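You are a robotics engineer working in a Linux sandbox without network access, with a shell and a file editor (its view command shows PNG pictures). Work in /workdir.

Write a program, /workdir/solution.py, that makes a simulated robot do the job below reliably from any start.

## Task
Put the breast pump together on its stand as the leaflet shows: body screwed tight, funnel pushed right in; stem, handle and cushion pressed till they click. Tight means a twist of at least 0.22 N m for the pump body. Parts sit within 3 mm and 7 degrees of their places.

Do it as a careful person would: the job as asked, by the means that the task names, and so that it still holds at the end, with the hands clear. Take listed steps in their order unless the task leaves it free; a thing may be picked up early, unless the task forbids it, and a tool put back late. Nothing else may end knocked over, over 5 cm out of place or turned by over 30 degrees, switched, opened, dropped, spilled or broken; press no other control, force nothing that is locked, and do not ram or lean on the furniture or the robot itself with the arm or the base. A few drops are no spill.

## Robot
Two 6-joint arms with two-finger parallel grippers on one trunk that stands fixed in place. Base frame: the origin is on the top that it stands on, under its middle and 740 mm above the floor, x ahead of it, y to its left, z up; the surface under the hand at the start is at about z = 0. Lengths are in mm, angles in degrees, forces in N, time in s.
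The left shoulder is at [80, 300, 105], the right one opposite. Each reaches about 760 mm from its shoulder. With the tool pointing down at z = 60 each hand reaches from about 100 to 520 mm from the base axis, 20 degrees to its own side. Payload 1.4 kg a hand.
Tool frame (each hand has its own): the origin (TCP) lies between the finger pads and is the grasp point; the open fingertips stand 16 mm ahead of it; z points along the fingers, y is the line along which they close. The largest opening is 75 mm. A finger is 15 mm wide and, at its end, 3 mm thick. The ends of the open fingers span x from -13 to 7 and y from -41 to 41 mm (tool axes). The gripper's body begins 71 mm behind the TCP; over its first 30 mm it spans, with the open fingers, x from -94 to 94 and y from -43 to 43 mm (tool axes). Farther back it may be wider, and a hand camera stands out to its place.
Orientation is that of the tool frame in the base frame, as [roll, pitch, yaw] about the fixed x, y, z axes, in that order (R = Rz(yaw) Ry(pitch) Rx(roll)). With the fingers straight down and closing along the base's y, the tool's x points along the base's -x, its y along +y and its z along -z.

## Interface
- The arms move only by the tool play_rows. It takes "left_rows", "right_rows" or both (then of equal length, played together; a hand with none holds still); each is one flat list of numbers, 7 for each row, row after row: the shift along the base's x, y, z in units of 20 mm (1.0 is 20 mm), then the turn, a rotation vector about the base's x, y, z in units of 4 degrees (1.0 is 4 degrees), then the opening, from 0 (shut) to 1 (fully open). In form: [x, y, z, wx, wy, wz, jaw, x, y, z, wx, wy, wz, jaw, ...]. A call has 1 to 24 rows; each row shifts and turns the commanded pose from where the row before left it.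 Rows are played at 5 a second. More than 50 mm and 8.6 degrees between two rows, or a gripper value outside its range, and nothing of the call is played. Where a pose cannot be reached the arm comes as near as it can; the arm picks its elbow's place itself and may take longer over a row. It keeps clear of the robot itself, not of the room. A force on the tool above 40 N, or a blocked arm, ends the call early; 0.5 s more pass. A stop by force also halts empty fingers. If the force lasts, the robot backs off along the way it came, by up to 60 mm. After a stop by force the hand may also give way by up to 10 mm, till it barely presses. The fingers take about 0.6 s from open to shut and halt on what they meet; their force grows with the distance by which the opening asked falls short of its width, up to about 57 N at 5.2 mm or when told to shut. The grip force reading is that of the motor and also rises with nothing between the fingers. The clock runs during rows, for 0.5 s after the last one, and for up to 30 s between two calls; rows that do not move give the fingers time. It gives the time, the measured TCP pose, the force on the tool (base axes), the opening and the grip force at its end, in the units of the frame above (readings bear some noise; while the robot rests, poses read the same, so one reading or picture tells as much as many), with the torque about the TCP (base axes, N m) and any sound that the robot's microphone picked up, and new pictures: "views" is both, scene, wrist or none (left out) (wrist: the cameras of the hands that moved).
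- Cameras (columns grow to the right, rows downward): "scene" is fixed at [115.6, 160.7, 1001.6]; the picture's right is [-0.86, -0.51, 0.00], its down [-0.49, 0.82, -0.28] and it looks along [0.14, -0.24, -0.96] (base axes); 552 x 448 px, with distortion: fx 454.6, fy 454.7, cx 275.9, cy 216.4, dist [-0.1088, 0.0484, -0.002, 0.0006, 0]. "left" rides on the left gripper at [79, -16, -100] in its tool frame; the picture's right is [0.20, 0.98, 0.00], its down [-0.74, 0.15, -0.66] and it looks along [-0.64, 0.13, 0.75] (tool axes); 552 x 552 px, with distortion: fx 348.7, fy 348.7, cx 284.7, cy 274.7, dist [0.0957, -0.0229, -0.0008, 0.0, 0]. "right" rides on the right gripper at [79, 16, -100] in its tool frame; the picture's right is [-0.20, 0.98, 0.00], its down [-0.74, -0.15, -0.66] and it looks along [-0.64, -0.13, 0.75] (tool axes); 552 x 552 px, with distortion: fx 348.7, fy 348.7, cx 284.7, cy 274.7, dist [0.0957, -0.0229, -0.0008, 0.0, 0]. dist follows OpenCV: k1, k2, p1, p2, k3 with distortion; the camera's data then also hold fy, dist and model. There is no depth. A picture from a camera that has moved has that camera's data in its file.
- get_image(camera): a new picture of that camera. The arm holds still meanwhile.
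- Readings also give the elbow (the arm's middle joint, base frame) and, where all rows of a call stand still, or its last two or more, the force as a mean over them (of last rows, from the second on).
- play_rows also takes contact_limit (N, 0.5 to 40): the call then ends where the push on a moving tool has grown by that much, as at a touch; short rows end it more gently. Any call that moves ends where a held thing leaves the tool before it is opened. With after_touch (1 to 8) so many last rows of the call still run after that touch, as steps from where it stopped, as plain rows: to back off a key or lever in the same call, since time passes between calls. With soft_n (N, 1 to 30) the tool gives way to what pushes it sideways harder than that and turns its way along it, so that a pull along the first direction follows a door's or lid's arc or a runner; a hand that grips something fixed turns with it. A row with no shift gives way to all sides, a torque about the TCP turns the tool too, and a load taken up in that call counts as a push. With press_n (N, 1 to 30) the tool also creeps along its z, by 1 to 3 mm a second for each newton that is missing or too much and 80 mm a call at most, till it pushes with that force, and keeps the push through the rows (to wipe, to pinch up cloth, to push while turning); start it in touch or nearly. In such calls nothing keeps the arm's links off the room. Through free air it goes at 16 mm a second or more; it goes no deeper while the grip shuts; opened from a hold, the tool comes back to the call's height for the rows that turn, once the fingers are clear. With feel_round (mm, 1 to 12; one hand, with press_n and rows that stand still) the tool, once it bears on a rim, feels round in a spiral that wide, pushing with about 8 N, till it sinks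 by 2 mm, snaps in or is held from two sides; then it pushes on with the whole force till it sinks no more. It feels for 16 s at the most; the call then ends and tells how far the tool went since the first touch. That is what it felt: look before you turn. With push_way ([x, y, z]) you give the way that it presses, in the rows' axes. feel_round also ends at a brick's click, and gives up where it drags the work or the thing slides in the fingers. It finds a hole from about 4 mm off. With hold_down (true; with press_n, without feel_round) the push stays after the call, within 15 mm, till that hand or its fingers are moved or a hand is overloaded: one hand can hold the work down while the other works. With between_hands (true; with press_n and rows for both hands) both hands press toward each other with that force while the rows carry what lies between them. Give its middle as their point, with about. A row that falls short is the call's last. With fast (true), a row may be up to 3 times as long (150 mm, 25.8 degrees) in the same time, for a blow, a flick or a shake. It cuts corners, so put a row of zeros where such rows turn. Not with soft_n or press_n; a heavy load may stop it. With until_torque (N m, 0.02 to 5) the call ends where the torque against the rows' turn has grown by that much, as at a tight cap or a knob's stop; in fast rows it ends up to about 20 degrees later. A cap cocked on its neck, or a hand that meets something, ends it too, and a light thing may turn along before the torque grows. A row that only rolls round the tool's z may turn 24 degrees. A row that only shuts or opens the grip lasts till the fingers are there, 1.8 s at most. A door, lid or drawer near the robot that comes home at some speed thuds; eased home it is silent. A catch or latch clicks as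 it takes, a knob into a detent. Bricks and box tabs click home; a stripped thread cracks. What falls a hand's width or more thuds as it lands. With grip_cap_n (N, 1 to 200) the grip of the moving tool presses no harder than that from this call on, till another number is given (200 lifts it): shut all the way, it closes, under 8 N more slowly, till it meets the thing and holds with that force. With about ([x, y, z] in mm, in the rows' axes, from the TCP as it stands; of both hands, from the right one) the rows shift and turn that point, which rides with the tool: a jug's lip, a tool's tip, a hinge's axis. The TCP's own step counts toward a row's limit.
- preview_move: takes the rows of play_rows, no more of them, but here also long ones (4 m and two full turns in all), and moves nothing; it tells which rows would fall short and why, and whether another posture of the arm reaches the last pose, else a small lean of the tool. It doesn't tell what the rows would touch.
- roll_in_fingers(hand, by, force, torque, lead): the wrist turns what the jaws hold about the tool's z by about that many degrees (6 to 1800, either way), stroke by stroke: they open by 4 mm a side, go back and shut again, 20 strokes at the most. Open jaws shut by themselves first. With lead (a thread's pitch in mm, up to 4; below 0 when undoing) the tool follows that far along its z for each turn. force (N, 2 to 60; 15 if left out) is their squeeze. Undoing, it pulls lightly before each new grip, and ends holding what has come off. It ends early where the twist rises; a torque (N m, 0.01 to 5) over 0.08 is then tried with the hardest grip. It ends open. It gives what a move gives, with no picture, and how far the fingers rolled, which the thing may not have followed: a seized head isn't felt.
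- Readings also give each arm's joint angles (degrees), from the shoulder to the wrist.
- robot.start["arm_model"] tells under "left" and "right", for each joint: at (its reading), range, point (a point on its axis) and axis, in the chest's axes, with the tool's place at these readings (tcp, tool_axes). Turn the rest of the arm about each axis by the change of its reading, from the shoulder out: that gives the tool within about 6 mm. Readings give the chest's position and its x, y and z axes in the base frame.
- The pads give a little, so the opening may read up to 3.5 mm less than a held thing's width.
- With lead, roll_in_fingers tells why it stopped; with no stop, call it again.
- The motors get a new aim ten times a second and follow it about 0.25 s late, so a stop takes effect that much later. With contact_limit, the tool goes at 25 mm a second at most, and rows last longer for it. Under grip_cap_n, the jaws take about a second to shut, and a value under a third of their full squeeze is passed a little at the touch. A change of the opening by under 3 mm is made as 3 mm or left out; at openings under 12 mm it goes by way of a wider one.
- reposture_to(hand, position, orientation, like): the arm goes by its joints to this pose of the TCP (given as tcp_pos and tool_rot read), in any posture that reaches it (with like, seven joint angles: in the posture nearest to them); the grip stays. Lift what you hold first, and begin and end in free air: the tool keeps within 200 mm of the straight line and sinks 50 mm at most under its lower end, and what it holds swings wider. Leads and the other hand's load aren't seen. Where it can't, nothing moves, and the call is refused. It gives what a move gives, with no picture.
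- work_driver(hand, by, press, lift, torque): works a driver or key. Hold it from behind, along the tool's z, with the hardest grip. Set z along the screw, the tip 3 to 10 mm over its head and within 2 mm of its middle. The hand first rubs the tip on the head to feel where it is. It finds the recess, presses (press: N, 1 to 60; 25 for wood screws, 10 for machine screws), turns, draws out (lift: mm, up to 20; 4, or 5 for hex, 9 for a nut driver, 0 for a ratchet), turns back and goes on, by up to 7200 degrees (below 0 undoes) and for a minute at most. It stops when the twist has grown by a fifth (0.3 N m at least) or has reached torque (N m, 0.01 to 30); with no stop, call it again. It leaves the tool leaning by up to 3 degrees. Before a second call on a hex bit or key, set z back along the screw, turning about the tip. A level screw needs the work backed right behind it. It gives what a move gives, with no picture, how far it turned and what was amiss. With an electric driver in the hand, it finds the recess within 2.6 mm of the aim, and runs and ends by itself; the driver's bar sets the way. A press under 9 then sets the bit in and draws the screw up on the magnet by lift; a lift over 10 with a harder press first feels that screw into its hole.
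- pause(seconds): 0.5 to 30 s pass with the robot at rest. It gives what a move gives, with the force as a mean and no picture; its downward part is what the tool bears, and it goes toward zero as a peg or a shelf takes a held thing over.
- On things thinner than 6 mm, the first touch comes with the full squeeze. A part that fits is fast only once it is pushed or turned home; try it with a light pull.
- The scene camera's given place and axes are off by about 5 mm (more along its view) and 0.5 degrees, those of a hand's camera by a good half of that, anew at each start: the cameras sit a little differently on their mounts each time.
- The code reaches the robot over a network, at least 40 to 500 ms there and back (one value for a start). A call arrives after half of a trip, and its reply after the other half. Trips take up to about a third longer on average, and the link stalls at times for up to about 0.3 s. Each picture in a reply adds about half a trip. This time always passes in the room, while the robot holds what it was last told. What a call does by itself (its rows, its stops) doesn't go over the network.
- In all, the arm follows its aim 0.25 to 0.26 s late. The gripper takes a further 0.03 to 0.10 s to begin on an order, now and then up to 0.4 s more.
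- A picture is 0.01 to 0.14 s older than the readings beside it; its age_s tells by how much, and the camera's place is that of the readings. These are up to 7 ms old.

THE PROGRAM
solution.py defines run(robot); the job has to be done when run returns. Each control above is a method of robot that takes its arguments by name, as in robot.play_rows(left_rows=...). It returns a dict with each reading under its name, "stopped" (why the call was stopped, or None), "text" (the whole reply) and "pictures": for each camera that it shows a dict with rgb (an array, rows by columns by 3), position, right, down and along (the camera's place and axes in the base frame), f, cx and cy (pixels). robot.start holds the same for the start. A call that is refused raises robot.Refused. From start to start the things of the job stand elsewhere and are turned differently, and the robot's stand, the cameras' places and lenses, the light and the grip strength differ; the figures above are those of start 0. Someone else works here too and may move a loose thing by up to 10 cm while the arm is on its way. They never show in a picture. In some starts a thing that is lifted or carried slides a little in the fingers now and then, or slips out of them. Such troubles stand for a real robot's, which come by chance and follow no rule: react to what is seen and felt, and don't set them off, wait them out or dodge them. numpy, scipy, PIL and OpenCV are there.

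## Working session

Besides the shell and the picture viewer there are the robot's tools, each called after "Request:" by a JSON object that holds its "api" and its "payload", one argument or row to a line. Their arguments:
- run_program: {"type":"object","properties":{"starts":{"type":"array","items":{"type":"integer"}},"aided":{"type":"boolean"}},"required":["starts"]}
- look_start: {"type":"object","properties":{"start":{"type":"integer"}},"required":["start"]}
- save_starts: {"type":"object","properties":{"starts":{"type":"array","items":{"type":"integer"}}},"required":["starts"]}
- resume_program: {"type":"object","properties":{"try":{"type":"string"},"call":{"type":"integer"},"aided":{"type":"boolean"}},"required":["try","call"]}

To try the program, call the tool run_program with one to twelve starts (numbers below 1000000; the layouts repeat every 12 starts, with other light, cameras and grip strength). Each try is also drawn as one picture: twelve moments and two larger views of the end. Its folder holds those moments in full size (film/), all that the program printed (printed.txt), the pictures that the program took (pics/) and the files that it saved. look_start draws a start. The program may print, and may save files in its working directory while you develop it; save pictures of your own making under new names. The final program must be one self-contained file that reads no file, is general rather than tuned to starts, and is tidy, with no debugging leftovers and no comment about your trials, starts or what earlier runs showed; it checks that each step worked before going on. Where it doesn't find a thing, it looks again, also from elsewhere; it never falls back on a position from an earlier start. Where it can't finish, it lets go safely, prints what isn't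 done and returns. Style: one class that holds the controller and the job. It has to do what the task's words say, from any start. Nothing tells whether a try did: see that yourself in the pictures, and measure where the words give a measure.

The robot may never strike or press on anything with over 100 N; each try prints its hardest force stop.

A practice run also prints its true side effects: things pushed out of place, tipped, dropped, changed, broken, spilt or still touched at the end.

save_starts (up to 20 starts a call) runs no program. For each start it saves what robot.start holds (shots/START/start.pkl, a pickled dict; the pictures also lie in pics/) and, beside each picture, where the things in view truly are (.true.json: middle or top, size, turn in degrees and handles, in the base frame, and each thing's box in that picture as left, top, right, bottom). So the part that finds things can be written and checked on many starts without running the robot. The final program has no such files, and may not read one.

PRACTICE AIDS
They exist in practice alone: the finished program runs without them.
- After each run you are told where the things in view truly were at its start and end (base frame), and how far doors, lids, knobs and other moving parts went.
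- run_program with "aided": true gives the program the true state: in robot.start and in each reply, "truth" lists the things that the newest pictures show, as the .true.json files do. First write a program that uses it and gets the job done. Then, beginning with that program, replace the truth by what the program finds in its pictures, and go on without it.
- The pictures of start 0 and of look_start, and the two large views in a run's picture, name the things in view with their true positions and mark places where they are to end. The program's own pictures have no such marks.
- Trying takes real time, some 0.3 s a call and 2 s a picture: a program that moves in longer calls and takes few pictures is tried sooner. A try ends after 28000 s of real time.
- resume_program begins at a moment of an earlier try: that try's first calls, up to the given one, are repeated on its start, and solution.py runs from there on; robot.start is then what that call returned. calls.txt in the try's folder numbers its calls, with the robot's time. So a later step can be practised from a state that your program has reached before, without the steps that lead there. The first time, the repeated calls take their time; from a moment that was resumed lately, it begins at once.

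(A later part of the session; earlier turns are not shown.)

View /workdir/pics/scenes0.png

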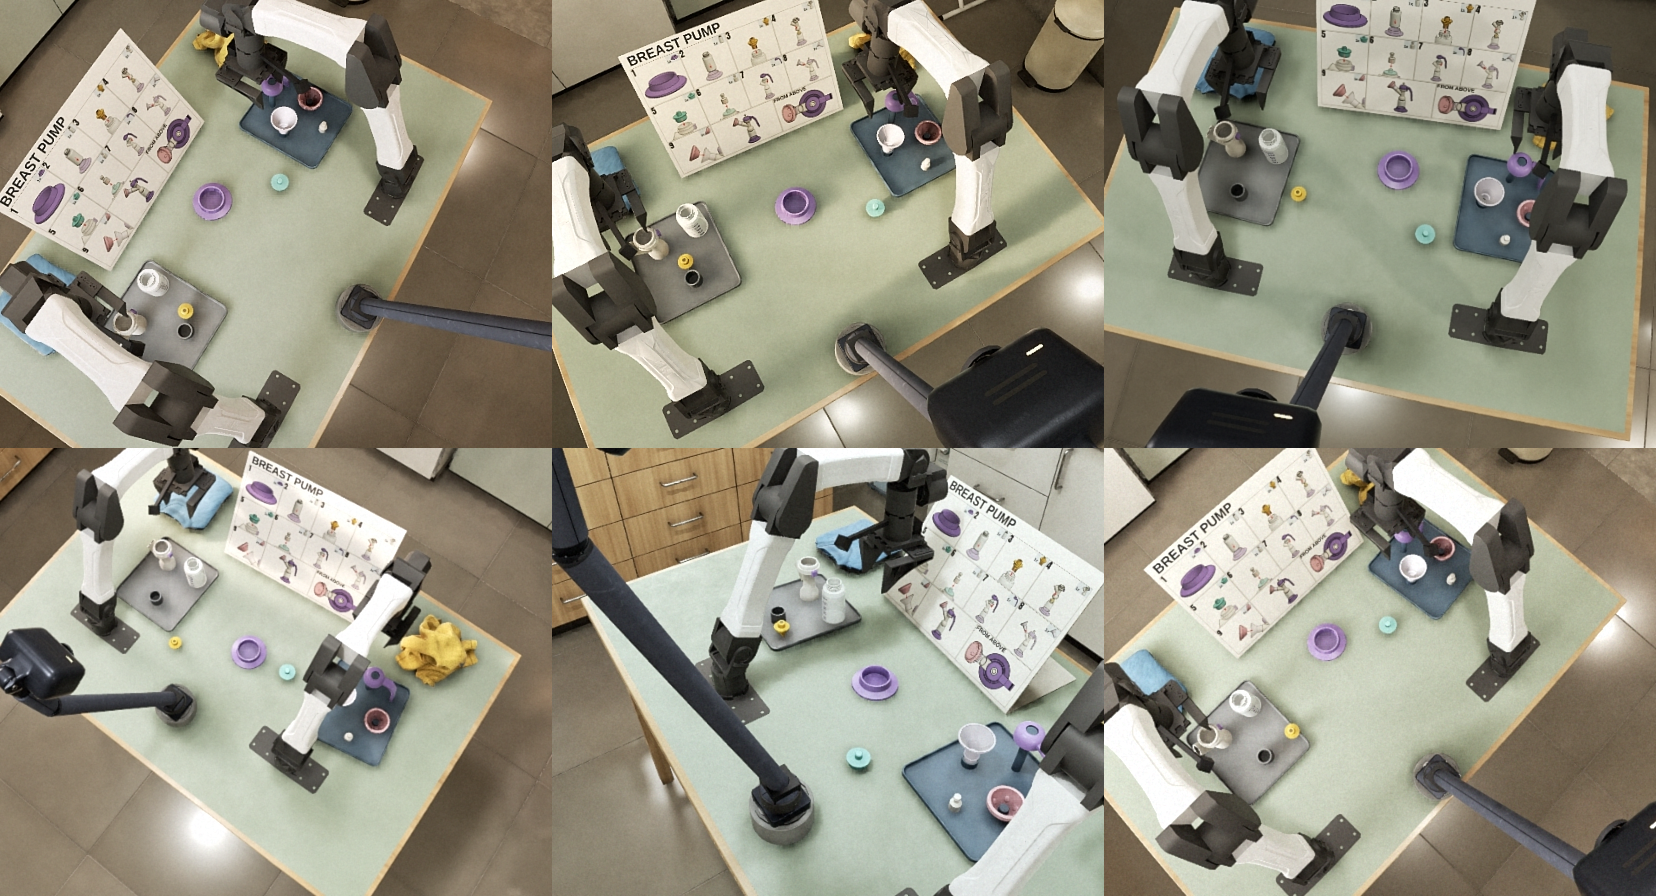

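View /workdir/pics/scenes1.png

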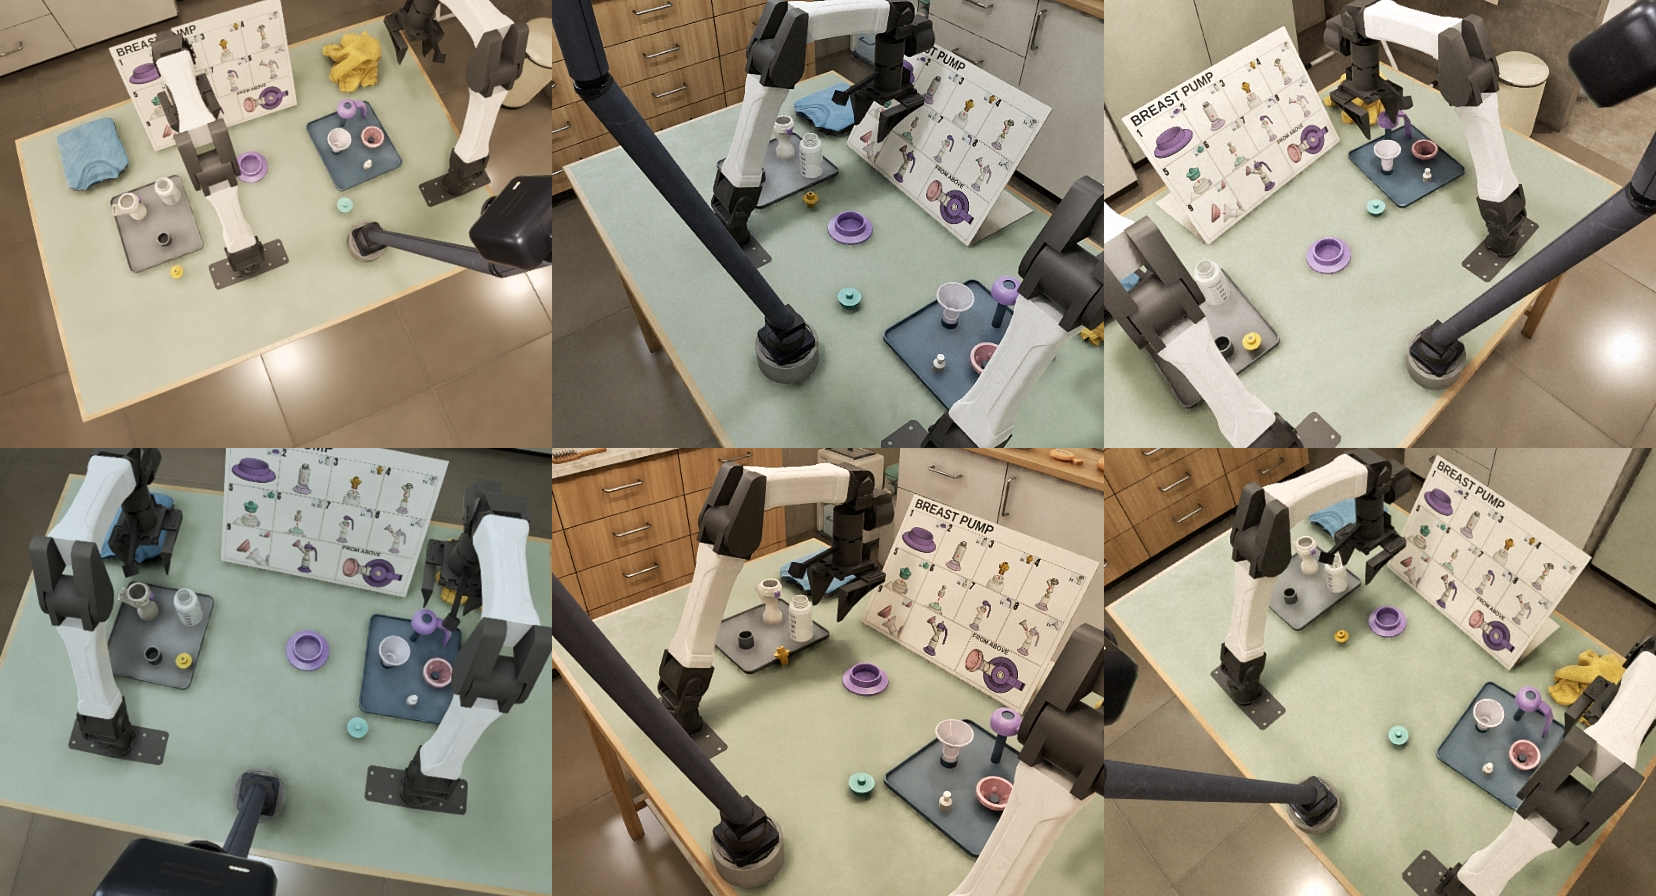

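View /workdir/pics/leaf0.png

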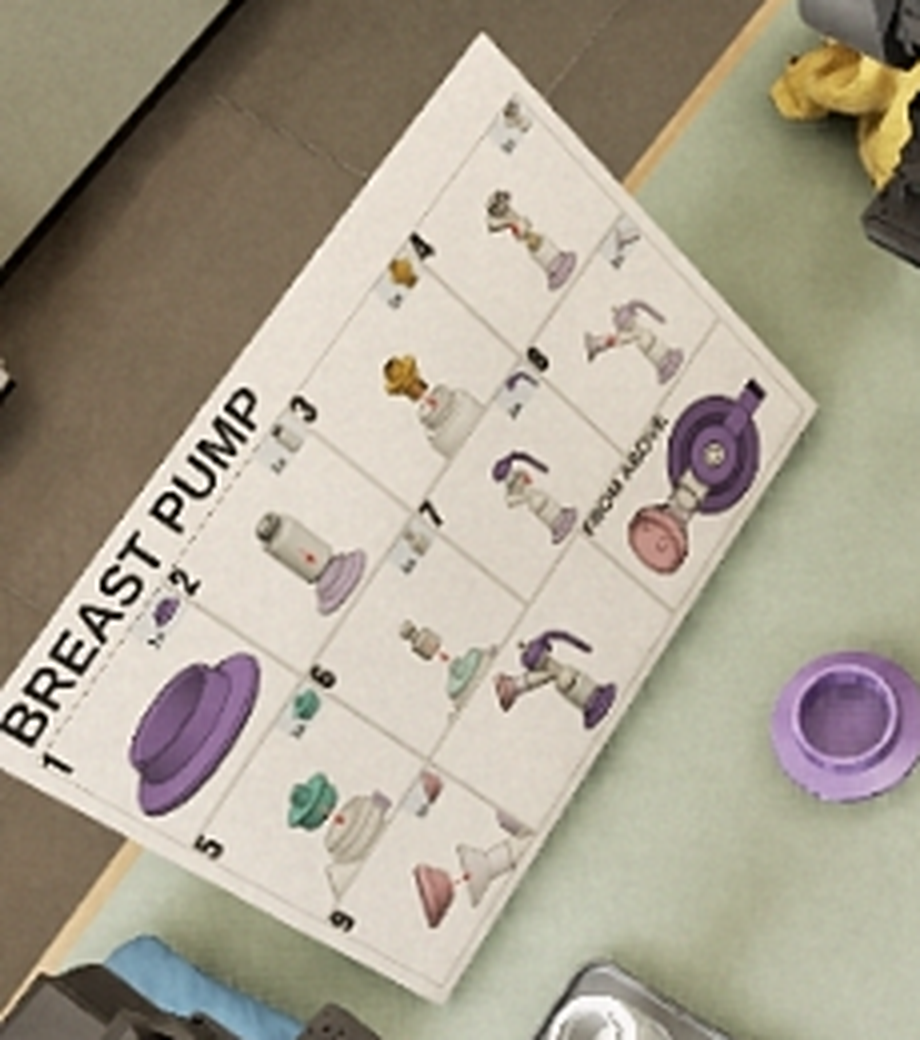

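Request:
{"api": "look_start", "payload": {
  "start": 10
}}

```text
time: 0.0
left_tcp_pos: [399.5, 297.3, 118.2]
left_tool_rot: [-179.8, 0.3, -179.9]
left_ft_force: [-0.5, -0.3, -0.9]
left_wrist_torque: [-0.01, 0.0, 0.03]
left_finger_gap: 75.1
left_finger_force: 0.0
left_joint angles: [0.3, 24.7, 0.0, 76.0, 79.0, 89.8, 0.4]
left_elbow: [189.9, 299.0, 344.9]
right_tcp_pos: [398.3, -297.5, 130.9]
right_tool_rot: [179.8, 0.1, 180.0]
right_ft_force: [0.9, -0.1, 0.5]
right_wrist_torque: [-0.04, -0.01, 0.0]
right_finger_gap: 75.1
right_finger_force: 0.1
right_joint angles: [0.3, 24.9, 0.0, 72.8, 82.2, 89.8, 0.3]
right_elbow: [191.1, -299.0, 345.1]
chest position: [0.2, -0.3, 104.9]
chest axes: [[1.0, 0.0, 0.0], [0.0, 1.0, 0.0], [0.0, 0.0, 1.0]]
pictures: runs/002_start10/pics/000_scene.png, runs/002_start10/pics/000_right.png, runs/002_start10/pics/000_left.png
```

```bash
cd /workdir; python3 -c "
from PIL import Image
for cam in ['left','right']:
  W=Image.new('RGB',(552*4,552*3))
  for i in range(12):
    W.paste(Image.open(f'shots/{i}/pics/000_{cam}.png'),((i%4)*552,(i//4)*552))
  W.save(f'pics/{cam}s.png')
"
```

```text
(no output)
```

View /workdir/pics/lefts.png

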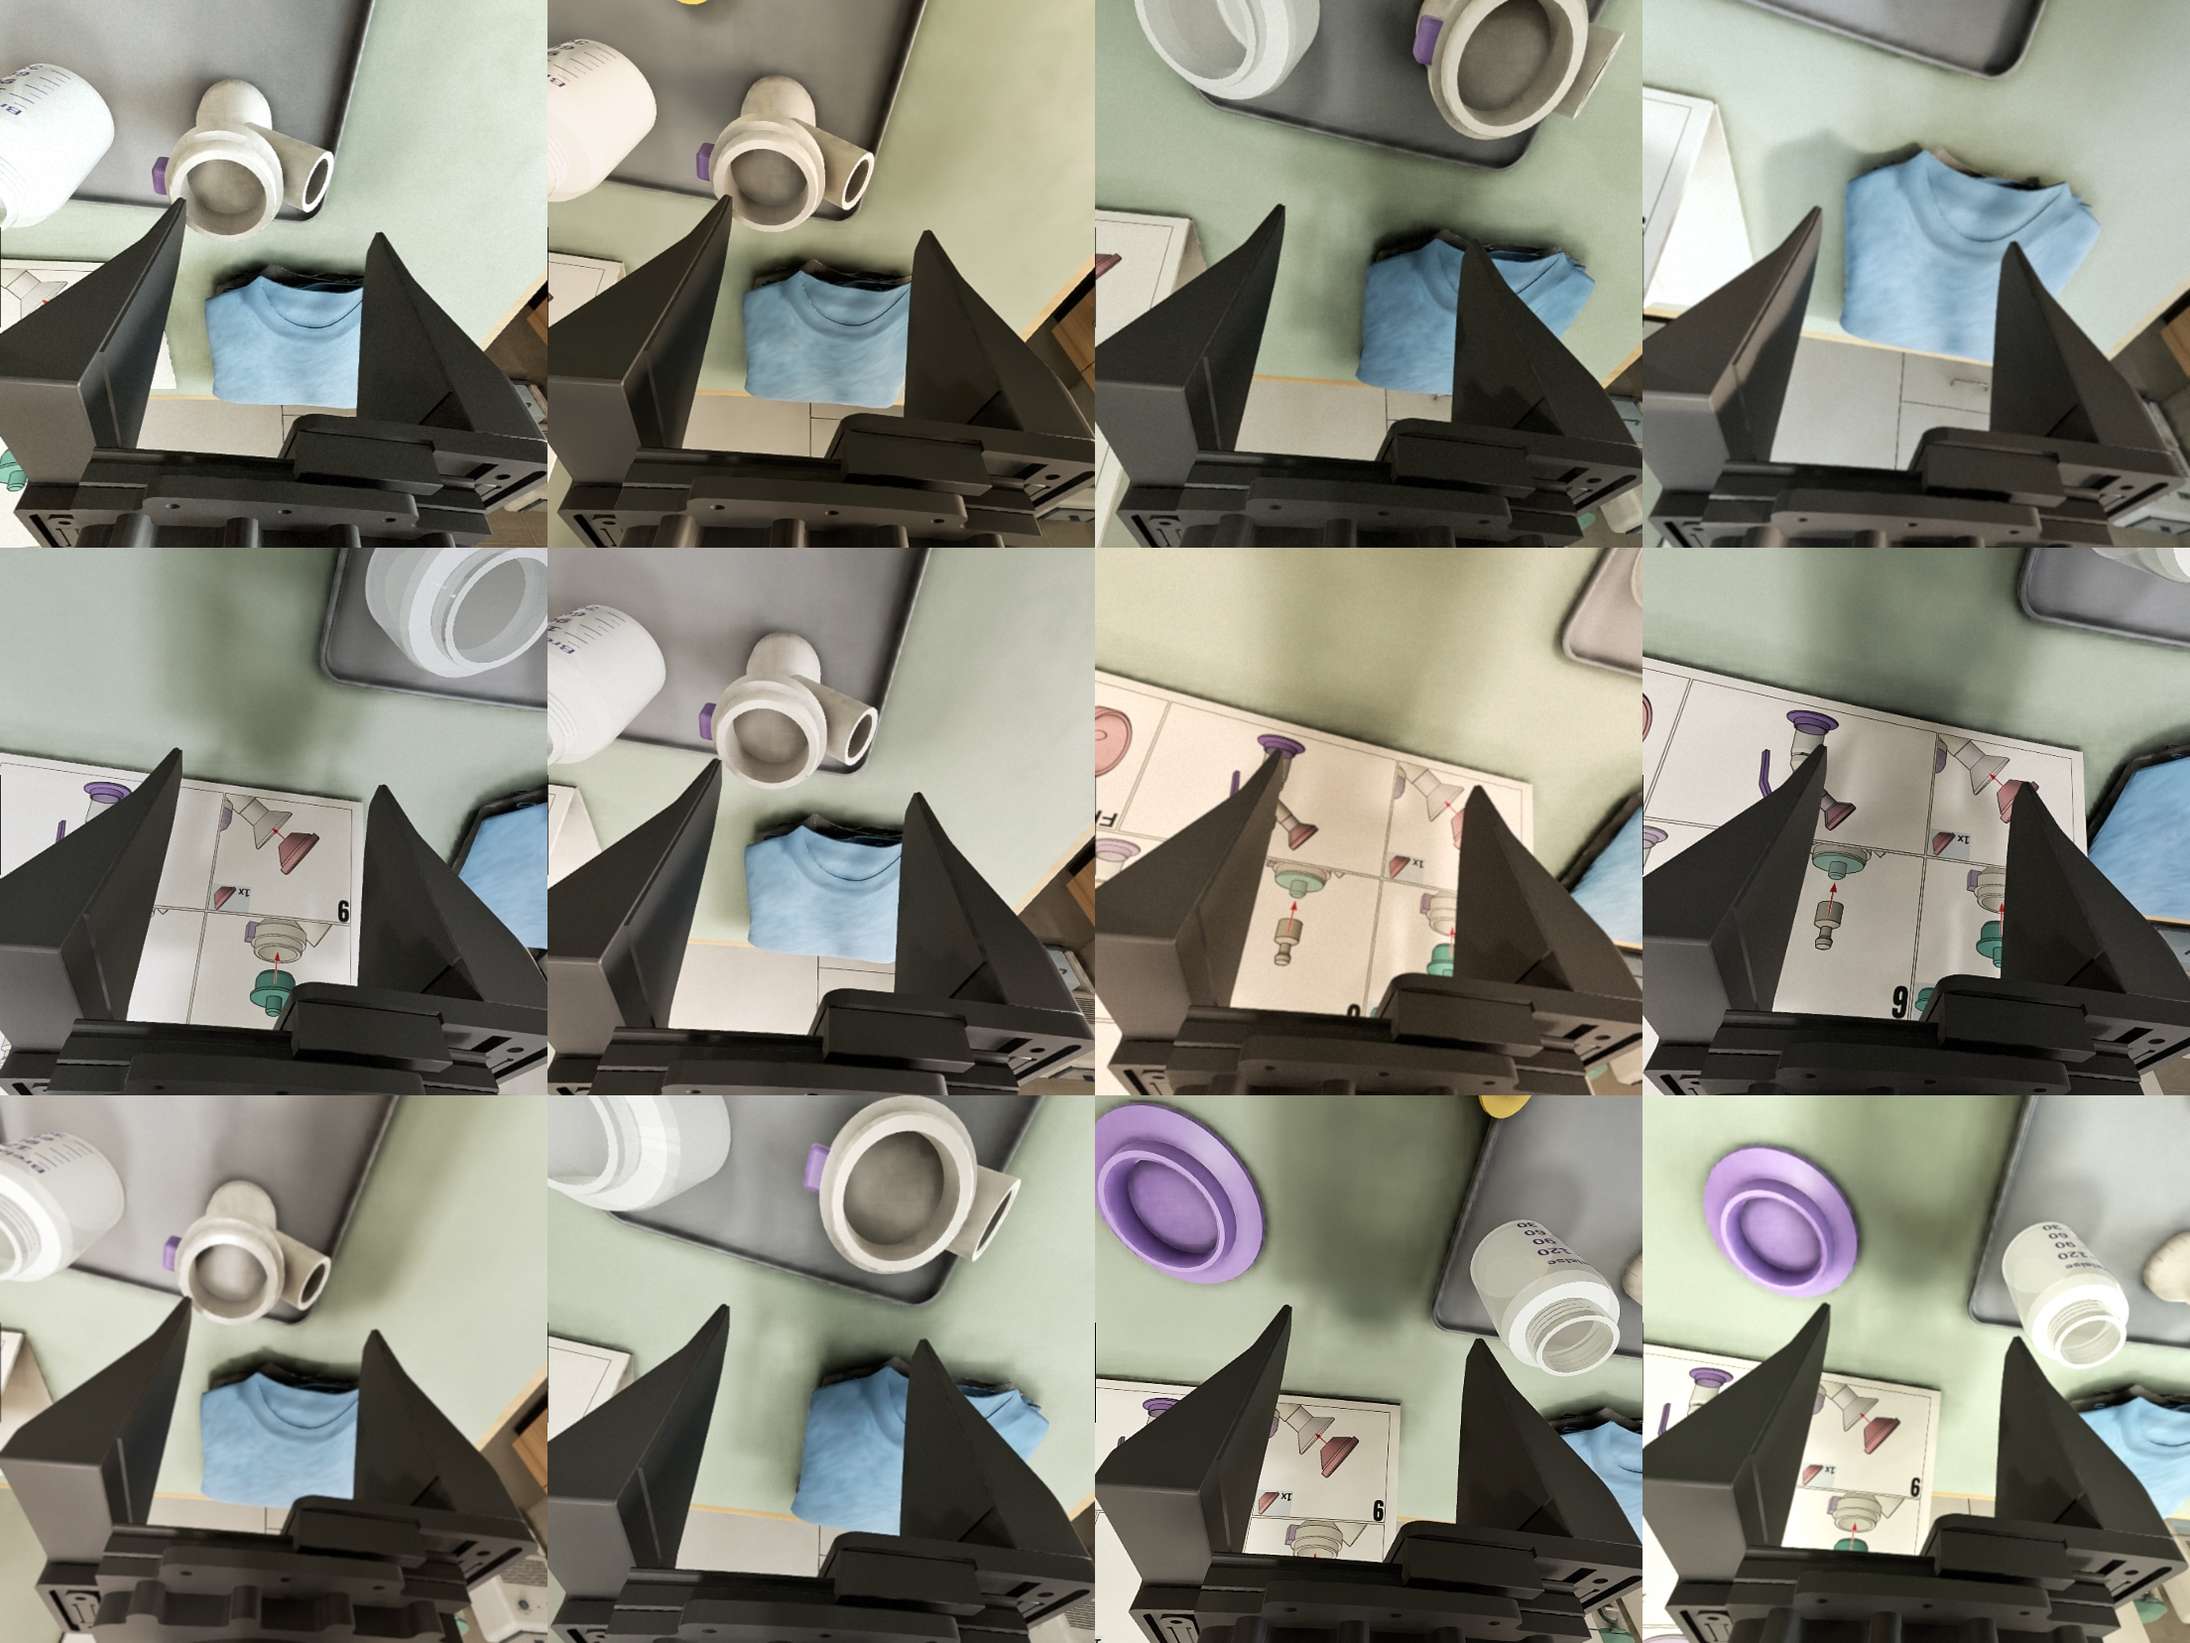

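View /workdir/pics/rights.png

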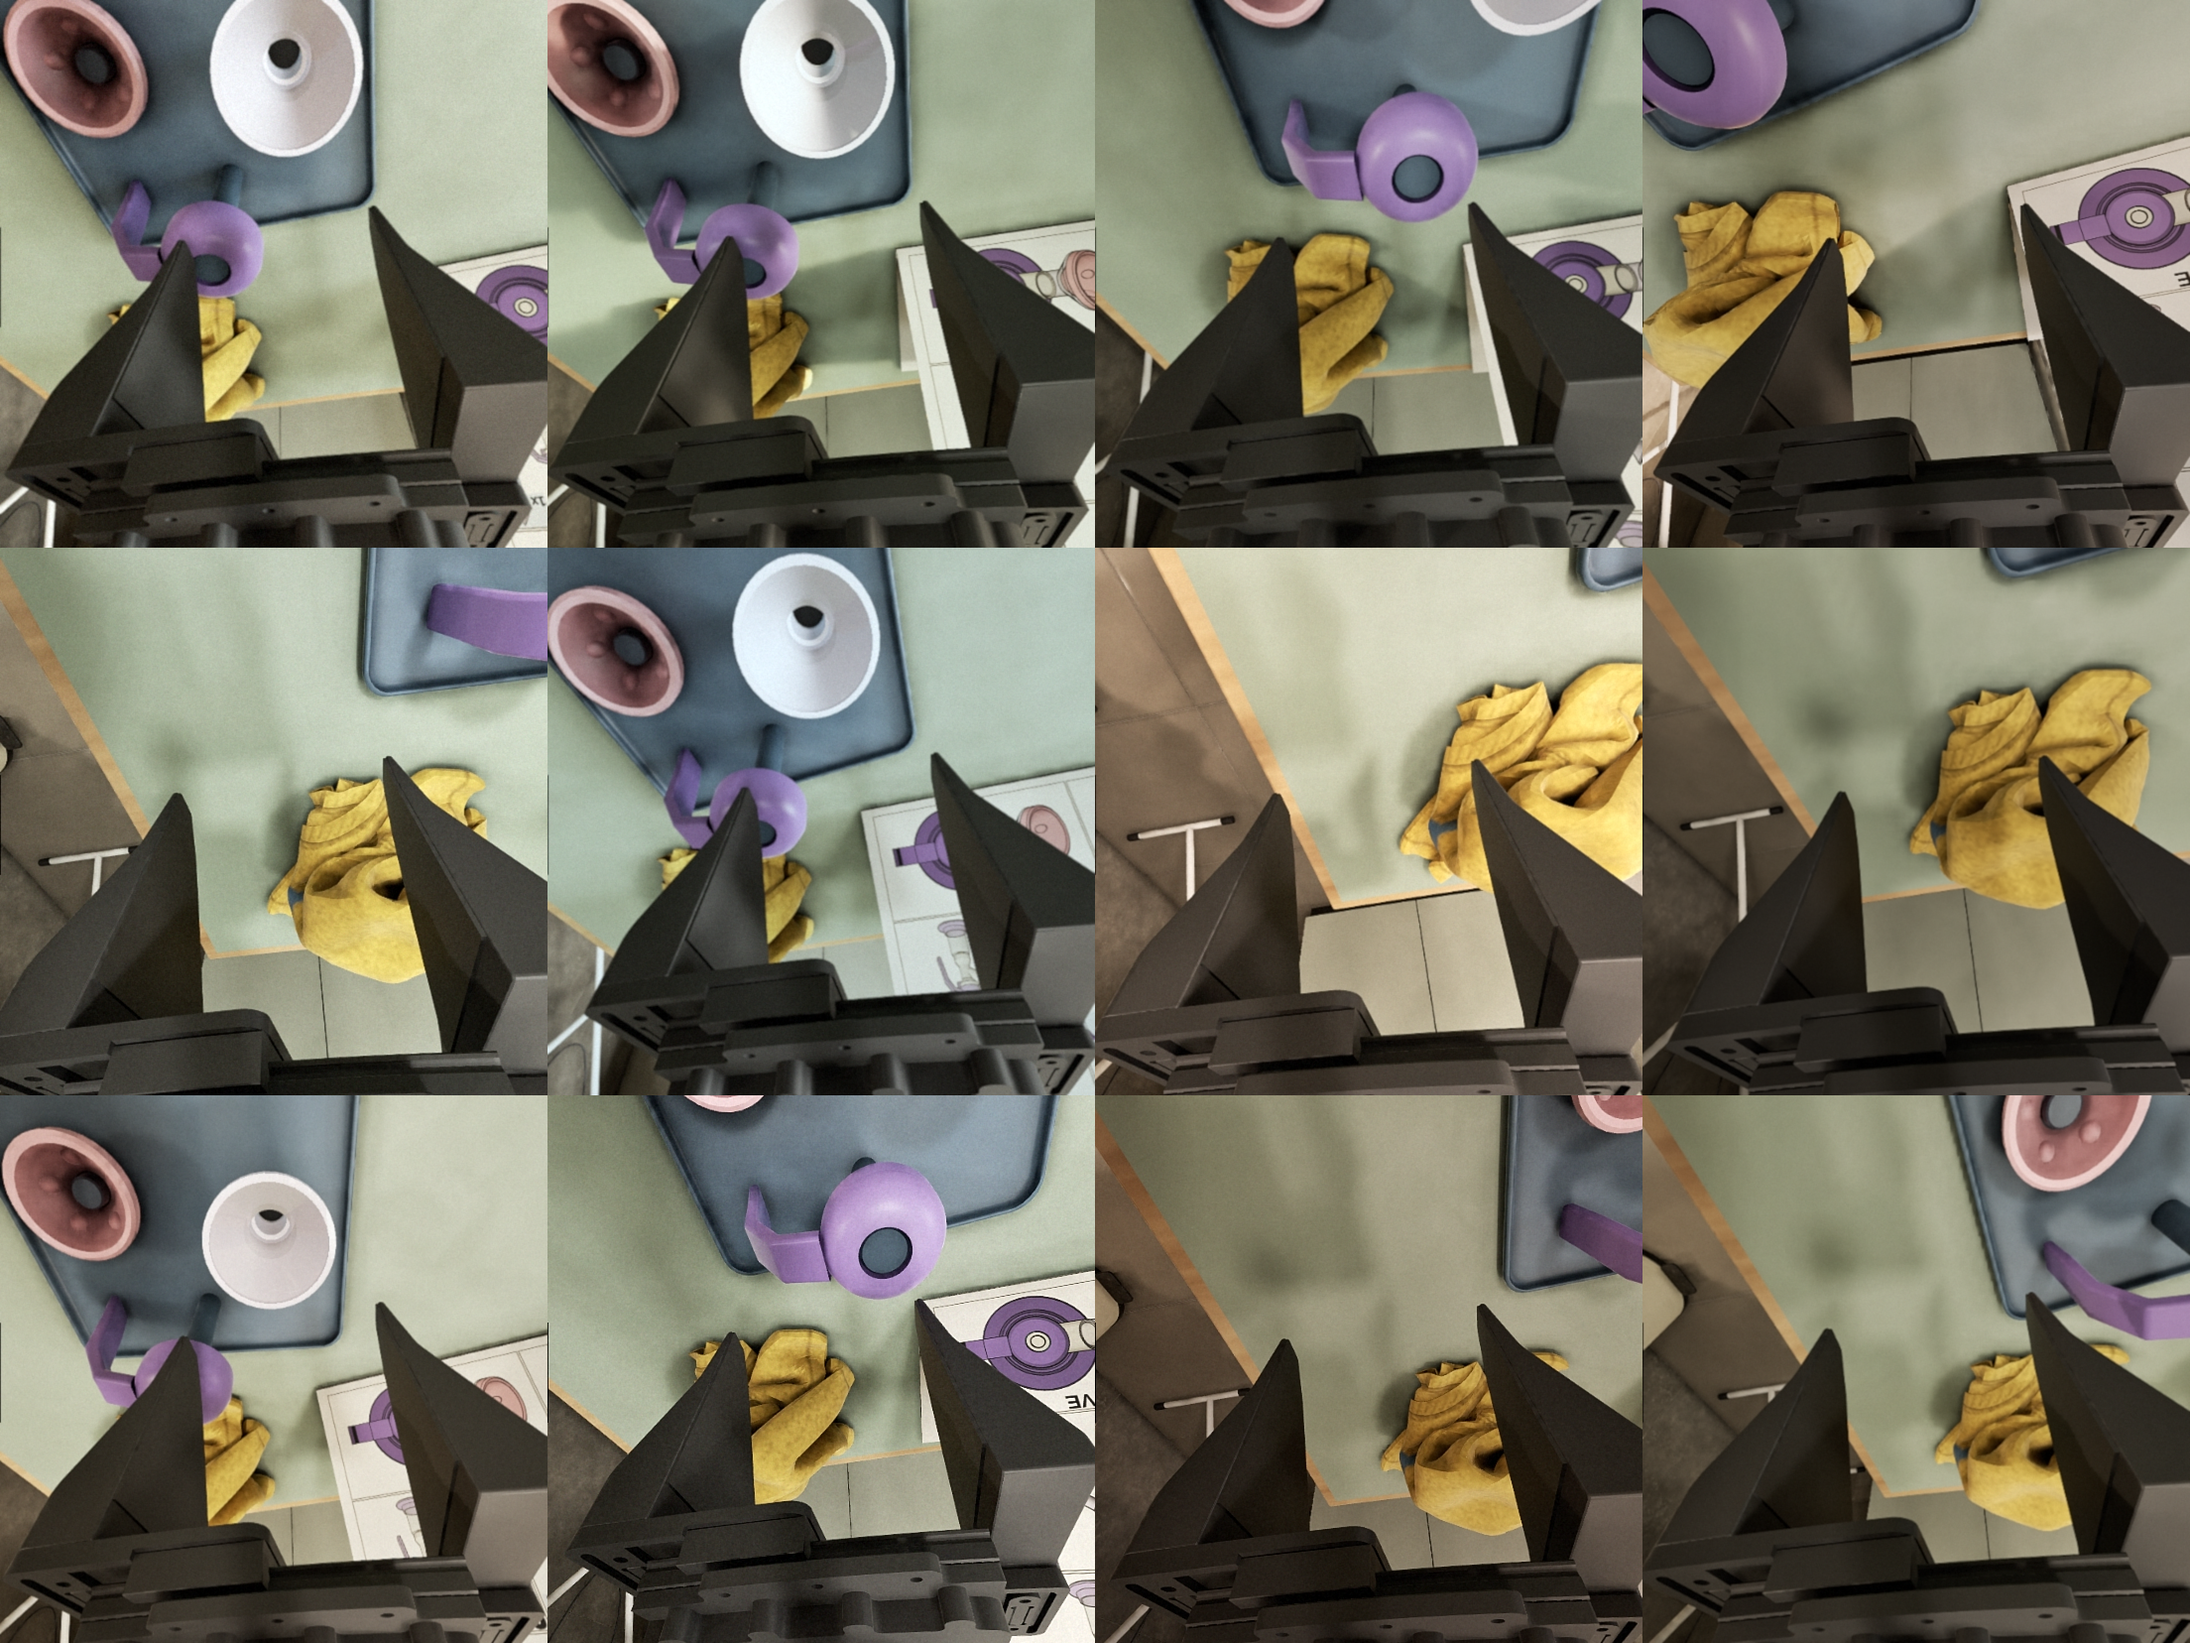

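View /workdir/runs/002_start10/pics/000_scene.png

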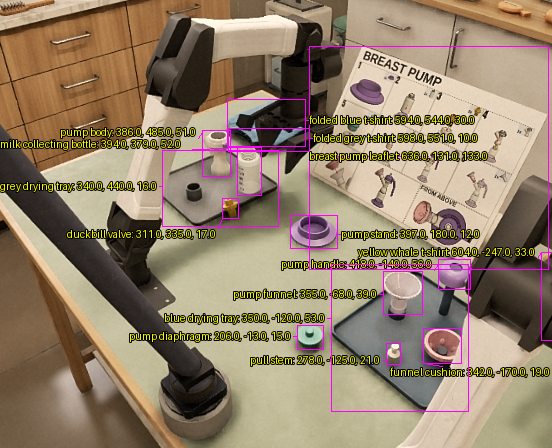

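```bash
cd /workdir; ls -R runs | head -30; python3 -c "
import pickle, numpy as np
for s in range(12):
  d=pickle.load(open(f'shots/{s}/start.pkl','rb'))
  print(s,d['left_tcp_pos'],d['right_tcp_pos'],d['pictures']['left']['f'],d['pictures']['right']['f'],d['pictures']['left']['dist'],d['pictures']['left']['cx'],d['pictures']['left']['position'],d['pictures']['left']['along'])
"; python3 -m pip list 2>/dev/null | head -50; which gcc g++ cc
```

```text
runs:
002_start10

runs/002_start10:
pics

runs/002_start10/pics:
000_left.json
000_left.png
000_right.json
000_right.png
000_scene.json
000_scene.png
0 [398.8, 298.1, 125.3] [398.8, -297.8, 130.8] 348.7 348.7 [ 0.0957 -0.0229 -0.0008  0.      0.    ] 284.7 [320.2 281.4 224.6] [ 0.6442  0.1346 -0.7529]
1 [398.5, 298.2, 131.3] [397.5, -297.9, 130.7] 348.7 348.7 [ 0.0957 -0.0229 -0.0008  0.      0.    ] 284.7 [319.3 281.2 230.2] [ 0.6448  0.1338 -0.7526]
2 [398.8, 297.9, 124.1] [398.3, -298.0, 130.7] 348.7 348.7 [ 0.0957 -0.0229 -0.0008  0.      0.    ] 284.7 [320.  281.6 223.6] [ 0.6455  0.1333 -0.7521]
3 [398.2, 297.9, 131.1] [397.6, -298.0, 130.6] 348.7 348.7 [ 0.0957 -0.0229 -0.0008  0.      0.    ] 284.7 [319.5 281.2 230.7] [ 0.6442  0.1343 -0.753 ]
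4 [398.9, 298.0, 129.3] [399.7, -297.8, 130.2] 348.7 348.7 [ 0.0957 -0.0229 -0.0008  0.      0.    ] 284.7 [319.6 281.4 228.3] [ 0.647   0.1338 -0.7506]
5 [398.5, 297.4, 131.3] [397.6, -298.3, 130.6] 348.7 348.7 [ 0.0957 -0.0229 -0.0008  0.      0.    ] 284.7 [318.8 281.4 230.7] [ 0.6451  0.1317 -0.7527]
6 [398.7, 297.7, 131.6] [398.0, -298.1, 130.9] 348.7 348.7 [ 0.0957 -0.0229 -0.0008  0.      0.    ] 284.7 [319.2 281.6 231. ] [ 0.6452  0.1295 -0.753 ]
7 [397.8, 298.0, 132.8] [396.8, -297.8, 131.4] 348.7 348.7 [ 0.0957 -0.0229 -0.0008  0.      0.    ] 284.7 [318.8 281.7 232.5] [ 0.6426  0.1334 -0.7545]
8 [399.7, 298.0, 130.9] [399.2, -298.1, 130.7] 348.7 348.7 [ 0.0957 -0.0229 -0.0008  0.      0.    ] 284.7 [320.  281.3 229.8] [ 0.6473  0.133  -0.7506]
9 [399.6, 297.9, 109.5] [397.0, -297.6, 131.0] 348.7 348.7 [ 0.0957 -0.0229 -0.0008  0.      0.    ] 284.7 [320.9 281.5 208.6] [ 0.6473  0.1325 -0.7505]
10 [399.5, 297.3, 118.2] [398.3, -297.5, 130.9] 348.7 348.7 [ 0.0957 -0.0229 -0.0008  0.      0.    ] 284.7 [319.8 280.7 217.4] [ 0.6471  0.1301 -0.7512]
11 [398.3, 297.5, 131.4] [397.7, -298.1, 130.7] 348.7 348.7 [ 0.0957 -0.0229 -0.0008  0.      0.    ] 284.7 [319.7 280.9 231.2] [ 0.6432  0.1336 -0.7539]which: no gcc in (/usr/local/sbin:/usr/local/bin:/usr/sbin:/usr/bin:/sbin:/bin)
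which: no g++ in (/usr/local/sbin:/usr/local/bin:/usr/sbin:/usr/bin:/sbin:/bin)
which: no cc in (/usr/local/sbin:/usr/local/bin:/usr/sbin:/usr/bin:/sbin:/bin)
```

```bash
mkdir -p /workdir/dev && cd /workdir && cat > solution.py <<'EOF'
import numpy as np, os, sys, pickle, time
from scipy.spatial.transform import Rotation as Rot

def R_of(rpy): return Rot.from_euler('xyz', rpy, degrees=True).as_matrix()
def rv(v): return Rot.from_rotvec(v, degrees=True).as_matrix()
DOWN = np.array([[-1,0,0],[0,1,0],[0,0,-1.]])

class C:
    def __init__(s, robot):
        s.r = robot; s.last = robot.start
        s.cmd = {h: [np.array(s.last[h+'_tcp_pos']), R_of(s.last[h+'_tool_rot'])] for h in ('left','right')}
        s.log = []
    def go(s, h, p, R, jaw=1, views='none', step=30, **kw):
        p0, R0 = s.cmd[h]
        d = np.array(p) - p0; w = Rot.from_matrix(R @ R0.T).as_rotvec(degrees=True)
        n = int(max(1, np.ceil(np.linalg.norm(d)/step), np.ceil(np.linalg.norm(w)/8)))
        row = list(d/n/20) + list(w/n/4) + [jaw]
        while n > 0:
            k = min(n, 24); n -= k
            a = {h+'_rows': row*k}
            if n == 0 and views != 'none': a['views'] = views
            s.last = s.r.play_rows(**a, **kw)
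        s.cmd[h] = [np.array(p, float), R]
        L = s.last
        e = Rot.from_matrix(R_of(L[h+'_tool_rot']) @ R.T).as_rotvec(degrees=True)
        print(h, np.round(p), 'err', np.round(np.array(L[h+'_tcp_pos'])-p,1), np.round(e,1), L['stopped'], L[h+'_ft_force'], L[h+'_joint angles'], L['time'])
        s.log.append(L)
        return L

def run(robot):
    print(os.getcwd(), os.listdir('.'), os.path.exists('/workdir/dev'), sys.version)
    print([a for a in dir(robot) if not a.startswith('_')])
    c = C(robot)
    L = c.go('left', [380,300,230], DOWN, views='both')
    print(L['text']); print(L.keys()); print(L.get('truth'))
    Rl = rv([0,0,-30]) @ rv([0,-25,0]) @ DOWN
    c.go('left', [400,150,260], Rl, views='wrist')
    Rl = rv([0,0,-15]) @ rv([0,-20,0]) @ DOWN
    c.go('left', [440,90,260], Rl, views='wrist')
    c.go('left', [430,90,150], Rl, views='wrist')
    c.go('left', [420,0,150], Rl, views='wrist')
    c.go('left', [420,-80,150], Rl, views='wrist')
    c.go('left', [440,-80,230], Rl, views='wrist')
    c.go('left', [450,0,230], Rl, views='wrist')
    c.go('left', [300,200,230], DOWN, views='both')
    print(robot.preview_move(left_rows=[0,0,0,0,-20,0,1]))
    pickle.dump(c.log, open('log.pkl','wb'))
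EOF
```

```text
(no output)
```

Request:
{"api": "run_program", "payload": {
  "starts": [0],
  "aided": true
}}

```text
start 0: the program ran to its end; ended at 14 s after 10 calls; force stops 0; side effects: none; picture: runs/003_start0/film.png
truly, at the start (base frame, mm): pump stand middle [407.0, -47.0, 12.0], turned -99.0 degrees; milk collecting bottle middle [405.0, 180.0, 52.0], turned -90.0 degrees; duckbill valve middle [316.0, 194.0, 23.0], turned -164.0 degrees; pump diaphragm middle [294.0, -163.0, 15.0], turned -10.0 degrees; pump funnel middle [354.0, -282.0, 39.0], turned -91.0 degrees; pump body middle [395.0, 285.0, 51.0], turned -90.0 degrees; pull stem middle [276.0, -338.0, 21.0], turned -91.0 degrees; pump handle middle [415.0, -355.0, 56.0], turned -91.0 degrees; funnel cushion middle [339.0, -384.0, 19.0], turned -91.0 degrees; blue drying tray middle [348.0, -334.0, 53.0], turned -91.0 degrees; grey drying tray middle [350.0, 240.0, 16.0], turned -90.0 degrees; folded blue t-shirt middle [594.0, 344.0, 30.0], turned 91.0 degrees; folded grey t-shirt middle [598.0, 351.0, 10.0], turned 89.0 degrees; yellow whale t-shirt middle [604.0, -447.0, 33.0], its own corners (two of the hem, then the upper outer ends) [[692.0, -412.0, 13.0], [610.0, -407.0, 2.0], [527.0, -379.0, 4.0], [639.0, -539.0, 1.0]], the middle of its top edge [523.0, -485.0, 6.0], 21% lying open; breast pump leaflet middle [621.0, 5.0, 133.0], turned -87.0 degrees
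truly, at the end (base frame, mm): pump stand middle [407.0, -47.0, 12.0], turned -99.0 degrees; milk collecting bottle middle [405.0, 180.0, 52.0], turned -90.0 degrees; duckbill valve middle [316.0, 194.0, 23.0], turned -164.0 degrees; pump diaphragm middle [294.0, -163.0, 15.0], turned -10.0 degrees; pump funnel middle [354.0, -282.0, 39.0], turned -91.0 degrees; pump body middle [395.0, 285.0, 51.0], turned -90.0 degrees; pull stem middle [276.0, -338.0, 21.0], turned -91.0 degrees; pump handle middle [415.0, -355.0, 56.0], turned -91.0 degrees; funnel cushion middle [339.0, -384.0, 19.0], turned -91.0 degrees; grey drying tray middle [350.0, 240.0, 16.0], turned -90.0 degrees; blue drying tray middle [348.0, -334.0, 53.0], turned -91.0 degrees; yellow whale t-shirt middle [604.0, -447.0, 33.0], its own corners (two of the hem, then the upper outer ends) [[692.0, -412.0, 13.0], [610.0, -407.0, 2.0], [527.0, -379.0, 4.0], [639.0, -539.0, 1.0]], the middle of its top edge [523.0, -485.0, 6.0], 21% lying open; folded blue t-shirt middle [594.0, 344.0, 30.0], turned 91.0 degrees; folded grey t-shirt middle [598.0, 351.0, 10.0], turned 89.0 degrees; breast pump leaflet middle [621.0, 5.0, 133.0], turned -87.0 degrees
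 degrees; no clear posture reaches the last pose from here; it does with the tool turned by [-2.0, 11.0, -10.0] degrees about the base axes)', 'truth': [{'name': 'pump stand', 'centre': [407.0, -47.0, 12.0], 'size': [92.0, 92.0, 24.0], 'yaw': -99.0, 'tilt': 0, 'foot_top_z': [0.0, 24.0]}, {'name': 'milk collecting bottle', 'centre': [405.0, 180.0, 52.0], 'size': [50.0, 50.0, 96.0], 'yaw': -90.0, 'tilt': 0, 'foot_top_z': [4.0, 100.0]}, {'name': 'duckbill valve', 'centre': [316.0, 194.0, 23.0], 'size': [33.0, 33.0, 37.0], 'yaw': -164.0, 'tilt': 0, 'foot_top_z': [4.0, 41.0]}, {'name': 'pump diaphragm', 'centre': [294.0, -163.0, 15.0], 'size': [41.0, 41.0, 30.0], 'yaw': -10.0, 'tilt': 0, 'foot_top_z': [0.0, 30.0]}, {'name': 'pump funnel', 'centre': [354.0, -282.0, 39.0], 'size': [61.0, 59.0, 70.0], 'yaw': -91.0, 'tilt': 0, 'foot_top_z': [4.0, 74.0]}, {'name': 'pump body', 'centre': [395.0, 285.0, 51.0], 'size': [81.0, 50.0, 94.0], 'yaw': -90.0, 'tilt': 0, 'foot_top_z': [4.0, 98.0]}, {'name': 'pull stem', 'centre': [276.0, -338.0, 21.0], 'size': [19.0, 19.0, 33.0], 'yaw': -91.0, 'tilt': 0, 'foot_top_z': [4.0, 37.0]}, {'name': 'pump handle', 'centre': [415.0, -355.0, 56.0], 'size': [94.0, 49.0, 104.0], 'yaw': -91.0, 'tilt': 0, 'foot_top_z': [4.0, 108.0]}, {'name': 'funnel cushion', 'centre': [339.0, -384.0, 19.0], 'size': [59.0, 59.0, 29.0], 'yaw': -91.0, 'tilt': 0, 'foot_top_z': [4.0, 33.0]}, {'name': 'grey drying tray', 'centre': [350.0, 240.0, 16.0], 'size': [200.0, 220.0, 31.0], 'yaw': -90.0, 'tilt': 0, 'foot_top_z': [0.0, 31.0]}, {'name': 'blue drying tray', 'centre': [348.0, -334.0, 53.0], 'size': [200.0, 220.0, 106.0], 'yaw': -91.0, 'tilt': 0, 'foot_top_z': [0.0, 106.0]}, {'name': 'yellow whale t-shirt', 'centre': [604.0, -447.0, 33.0], 'corners': [[526.0, -492.0, 2.0],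 [691.0, -519.0, 15.0], [686.0, -379.0, 8.0], [534.0, -370.0, 6.0]], 'top_z': 103.0, 'own_corners': [[692.0, -412.0, 13.0], [610.0, -407.0, 2.0], [527.0, -379.0, 4.0], [639.0, -539.0, 1.0]], 'lies_open': 0.21, 'neck': [523.0, -485.0, 6.0]}, {'name': 'folded blue t-shirt', 'centre': [594.0, 344.0, 30.0], 'size': [180.0, 199.0, 20.0], 'yaw': 91.0, 'tilt': 0, 'foot_top_z': [20.0, 41.0]}, {'name': 'folded grey t-shirt', 'centre': [598.0, 351.0, 10.0], 'size': [180.0, 199.0, 20.0], 'yaw': 89.0, 'tilt': 0, 'foot_top_z': [-2.0, 22.0]}, {'name': 'breast pump leaflet', 'centre': [621.0, 5.0, 133.0], 'size': [420.0, 193.0, 265.0], 'yaw': -87.0, 'tilt': 0, 'foot_top_z': [0.0, 265.0]}], 'pictures': {}}
```

```bash
cd /workdir; ls runs/003_start0 runs/003_start0/pics; cut -c1-400 runs/003_start0/printed.txt; cat runs/003_start0/calls.txt | cut -c1-200
```

```text
runs/003_start0:
calls.txt
film
film.png
log.pkl
pics
printed.txt
solution.py

runs/003_start0/pics:
000_left.json
000_left.png
000_right.json
000_right.png
000_scene.json
000_scene.png
001_left.json
001_left.png
001_scene.json
001_scene.png
002_left.json
002_left.png
003_left.json
003_left.png
004_left.json
004_left.png
005_left.json
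005_left.png
007_left.json
007_left.png
008_left.json
008_left.png
009_left.json
009_left.png
010_left.json
010_left.png
010_scene.json
010_scene.png
/workdir/runs/003_start0 ['.link', 'solution.py', 'printed.txt', 'pics'] True 3.13.15 (main, Aug  5 2026, 12:25:43) [GCC 15.3.0]
['Refused', 'start']
left [380 300 230] err [ 11.2  -1.8 -73.9] [-0.1 -0.1  0.1] None [0.6, -0.4, -1.2] [0.2, 24.2, 0.0, 68.0, 87.8, 89.9, 0.4] 1.0
time: 1.0
left_tcp_pos: [391.2, 298.2, 156.1]
left_tool_rot: [-179.9, 0.1, -179.9]
left_ft_force: [0.6, -0.4, -1.2]
left_wrist_torque: [0.01, -0.05, 0.0]
left_finger_gap: 75.1
left_finger_force: 0.2
left_joint angles: [0.2, 24.2, 0.0, 68.0, 87.8, 89.9, 0.4]
left_elbow: [187.8, 299.0, 345.9]
left hand out of reach, approached as far as the arm can: row 2 (row 2: joint 4 at its end (1 is at the shoulder); short by 19.0 mm and 0.0 degrees)
right_tcp_pos: [398.8, -297.7, 130.8]
right_tool_rot: [179.8, 0.2, -180.0]
right_ft_force: [0.5, 0.6, -0.3]
right_wrist_torque: [-0.02, -0.01, -0.03]
right_finger_gap: 75.1
right_finger_force: 0.2
right_joint angles: [0.3, 24.9, 0.0, 72.9, 82.0, 89.8, 0.3]
right_elbow: [191.2, -298.9, 345.3]
left joints allow a turn about the tool's z of: [120.0, -120.0]
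chest position: [-0.1, 0.0, 105.1]
chest axes: [[1.0, 0.0, 0.0], [0.0, 1.0, 0.0], [0.0, 0.0, 1.0]]
dict_keys(['stopped', 'text', 'time', 'left_tcp_pos', 'left_tool_rot', 'left_ft_force', 'left_wrist_torque', 'left_finger_gap', 'left_finger_force', 'left_joint angles', 'left_elbow', 'left hand out of reach, approached as far as the arm can', 'right_tcp_pos', 'right_tool_rot', 'right_ft_force', 'right_wrist_torque', 'right_finger_gap', 'right_finger_force', 'right_joint angles', 'right_elbow', "l
[{'name': 'pump stand', 'centre': [407.0, -47.0, 12.0], 'size': [92.0, 92.0, 24.0], 'yaw': -99.0, 'tilt': 0, 'foot_top_z': [0.0, 24.0]}, {'name': 'milk collecting bottle', 'centre': [405.0, 180.0, 52.0], 'size': [50.0, 50.0, 96.0], 'yaw': -90.0, 'tilt': 0, 'foot_top_z': [4.0, 100.0]}, {'name': 'duckbill valve', 'centre': [316.0, 194.0, 23.0], 'size': [33.0, 33.0, 37.0], 'yaw': -164.0, 'tilt': 0, '
left [400 150 260] err [ 11.5  -0.7 -72. ] [-0.3  0.   0.5] None [-1.4, 1.6, -1.6] [22.5, 12.2, 0.0, 77.5, 65.3, 86.8, -6.3] 3.0
left [440  90 260] err [ 12.3  -1.7 -70. ] [-0.4 -0.7 -0.3] None [1.7, -0.6, 1.6] [28.8, 36.6, 0.0, 40.4, 82.7, 94.6, 12.8] 4.4
left [430  90 150] err [ 12.1  -2.8 -69.9] [-0.2 -0.4 -0.2] None [-0.7, 1.0, 0.6] [29.6, 28.1, 0.0, 79.6, 52.5, 94.9, 13.6] 5.9
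left [420   0 150] err [ 12.1  -1.6 -70.6] [-0.4 -0.6 -0.3] None [-5.2, 5.1, -1.8] [39.8, 39.1, 0.0, 62.3, 59.6, 98.3, 23.3] 7.4
left [420 -80 150] err [ 11.6   5.5 -70.9] [-0.6 -0.7 -0.3] None [-4.6, 4.6, -0.7] [46.1, 62.4, 0.0, 19.8, 79.6, 100.2, 29.3] 8.7
left [440 -80 230] err [  -9.1    6.7 -149.2] [-0.5 -0.6 -0.2] None [-0.6, 0.4, -0.3] [46.1, 62.7, 0.0, 18.6, 80.6, 100.2, 29.3] 9.6
left [450   0 230] err [  -9.6    6.4 -149.1] [-0.1 -0.8  0.1] None [6.3, -6.8, 1.2] [38.5, 39.5, 0.0, 61.3, 60.1, 98.2, 22.2] 10.9
left [300 200 230] err [  -9.8    8.2 -150.9] [ 0.3 -0.5  0.1] None [4.0, -2.2, 0.6] [18.8, 4.3, 0.0, 110.6, 64.7, 90.5, 18.9] 13.4
{'stopped': None, 'text': 'left hand would fall short: row 1 (row 1: joint 3 at its end (1 is at the shoulder); short by 1.0 mm and 3.0 degrees; no clear posture reaches the last pose from here; it does with the tool turned by [-2.0, 11.0, -10.0] degrees about the base axes)', 'left hand would fall short': 'row 1 (row 1: joint 3 at its end (1 is at the shoulder); short by 1.0 mm and 3.0 degrees; n
1 1.0 s play_rows
2 3.0 s play_rows
3 4.4 s play_rows
4 5.9 s play_rows
5 7.4 s play_rows
6 8.7 s play_rows
7 9.6 s play_rows
8 10.9 s play_rows
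9 13.4 s play_rows
10 13.7 s preview_move
```

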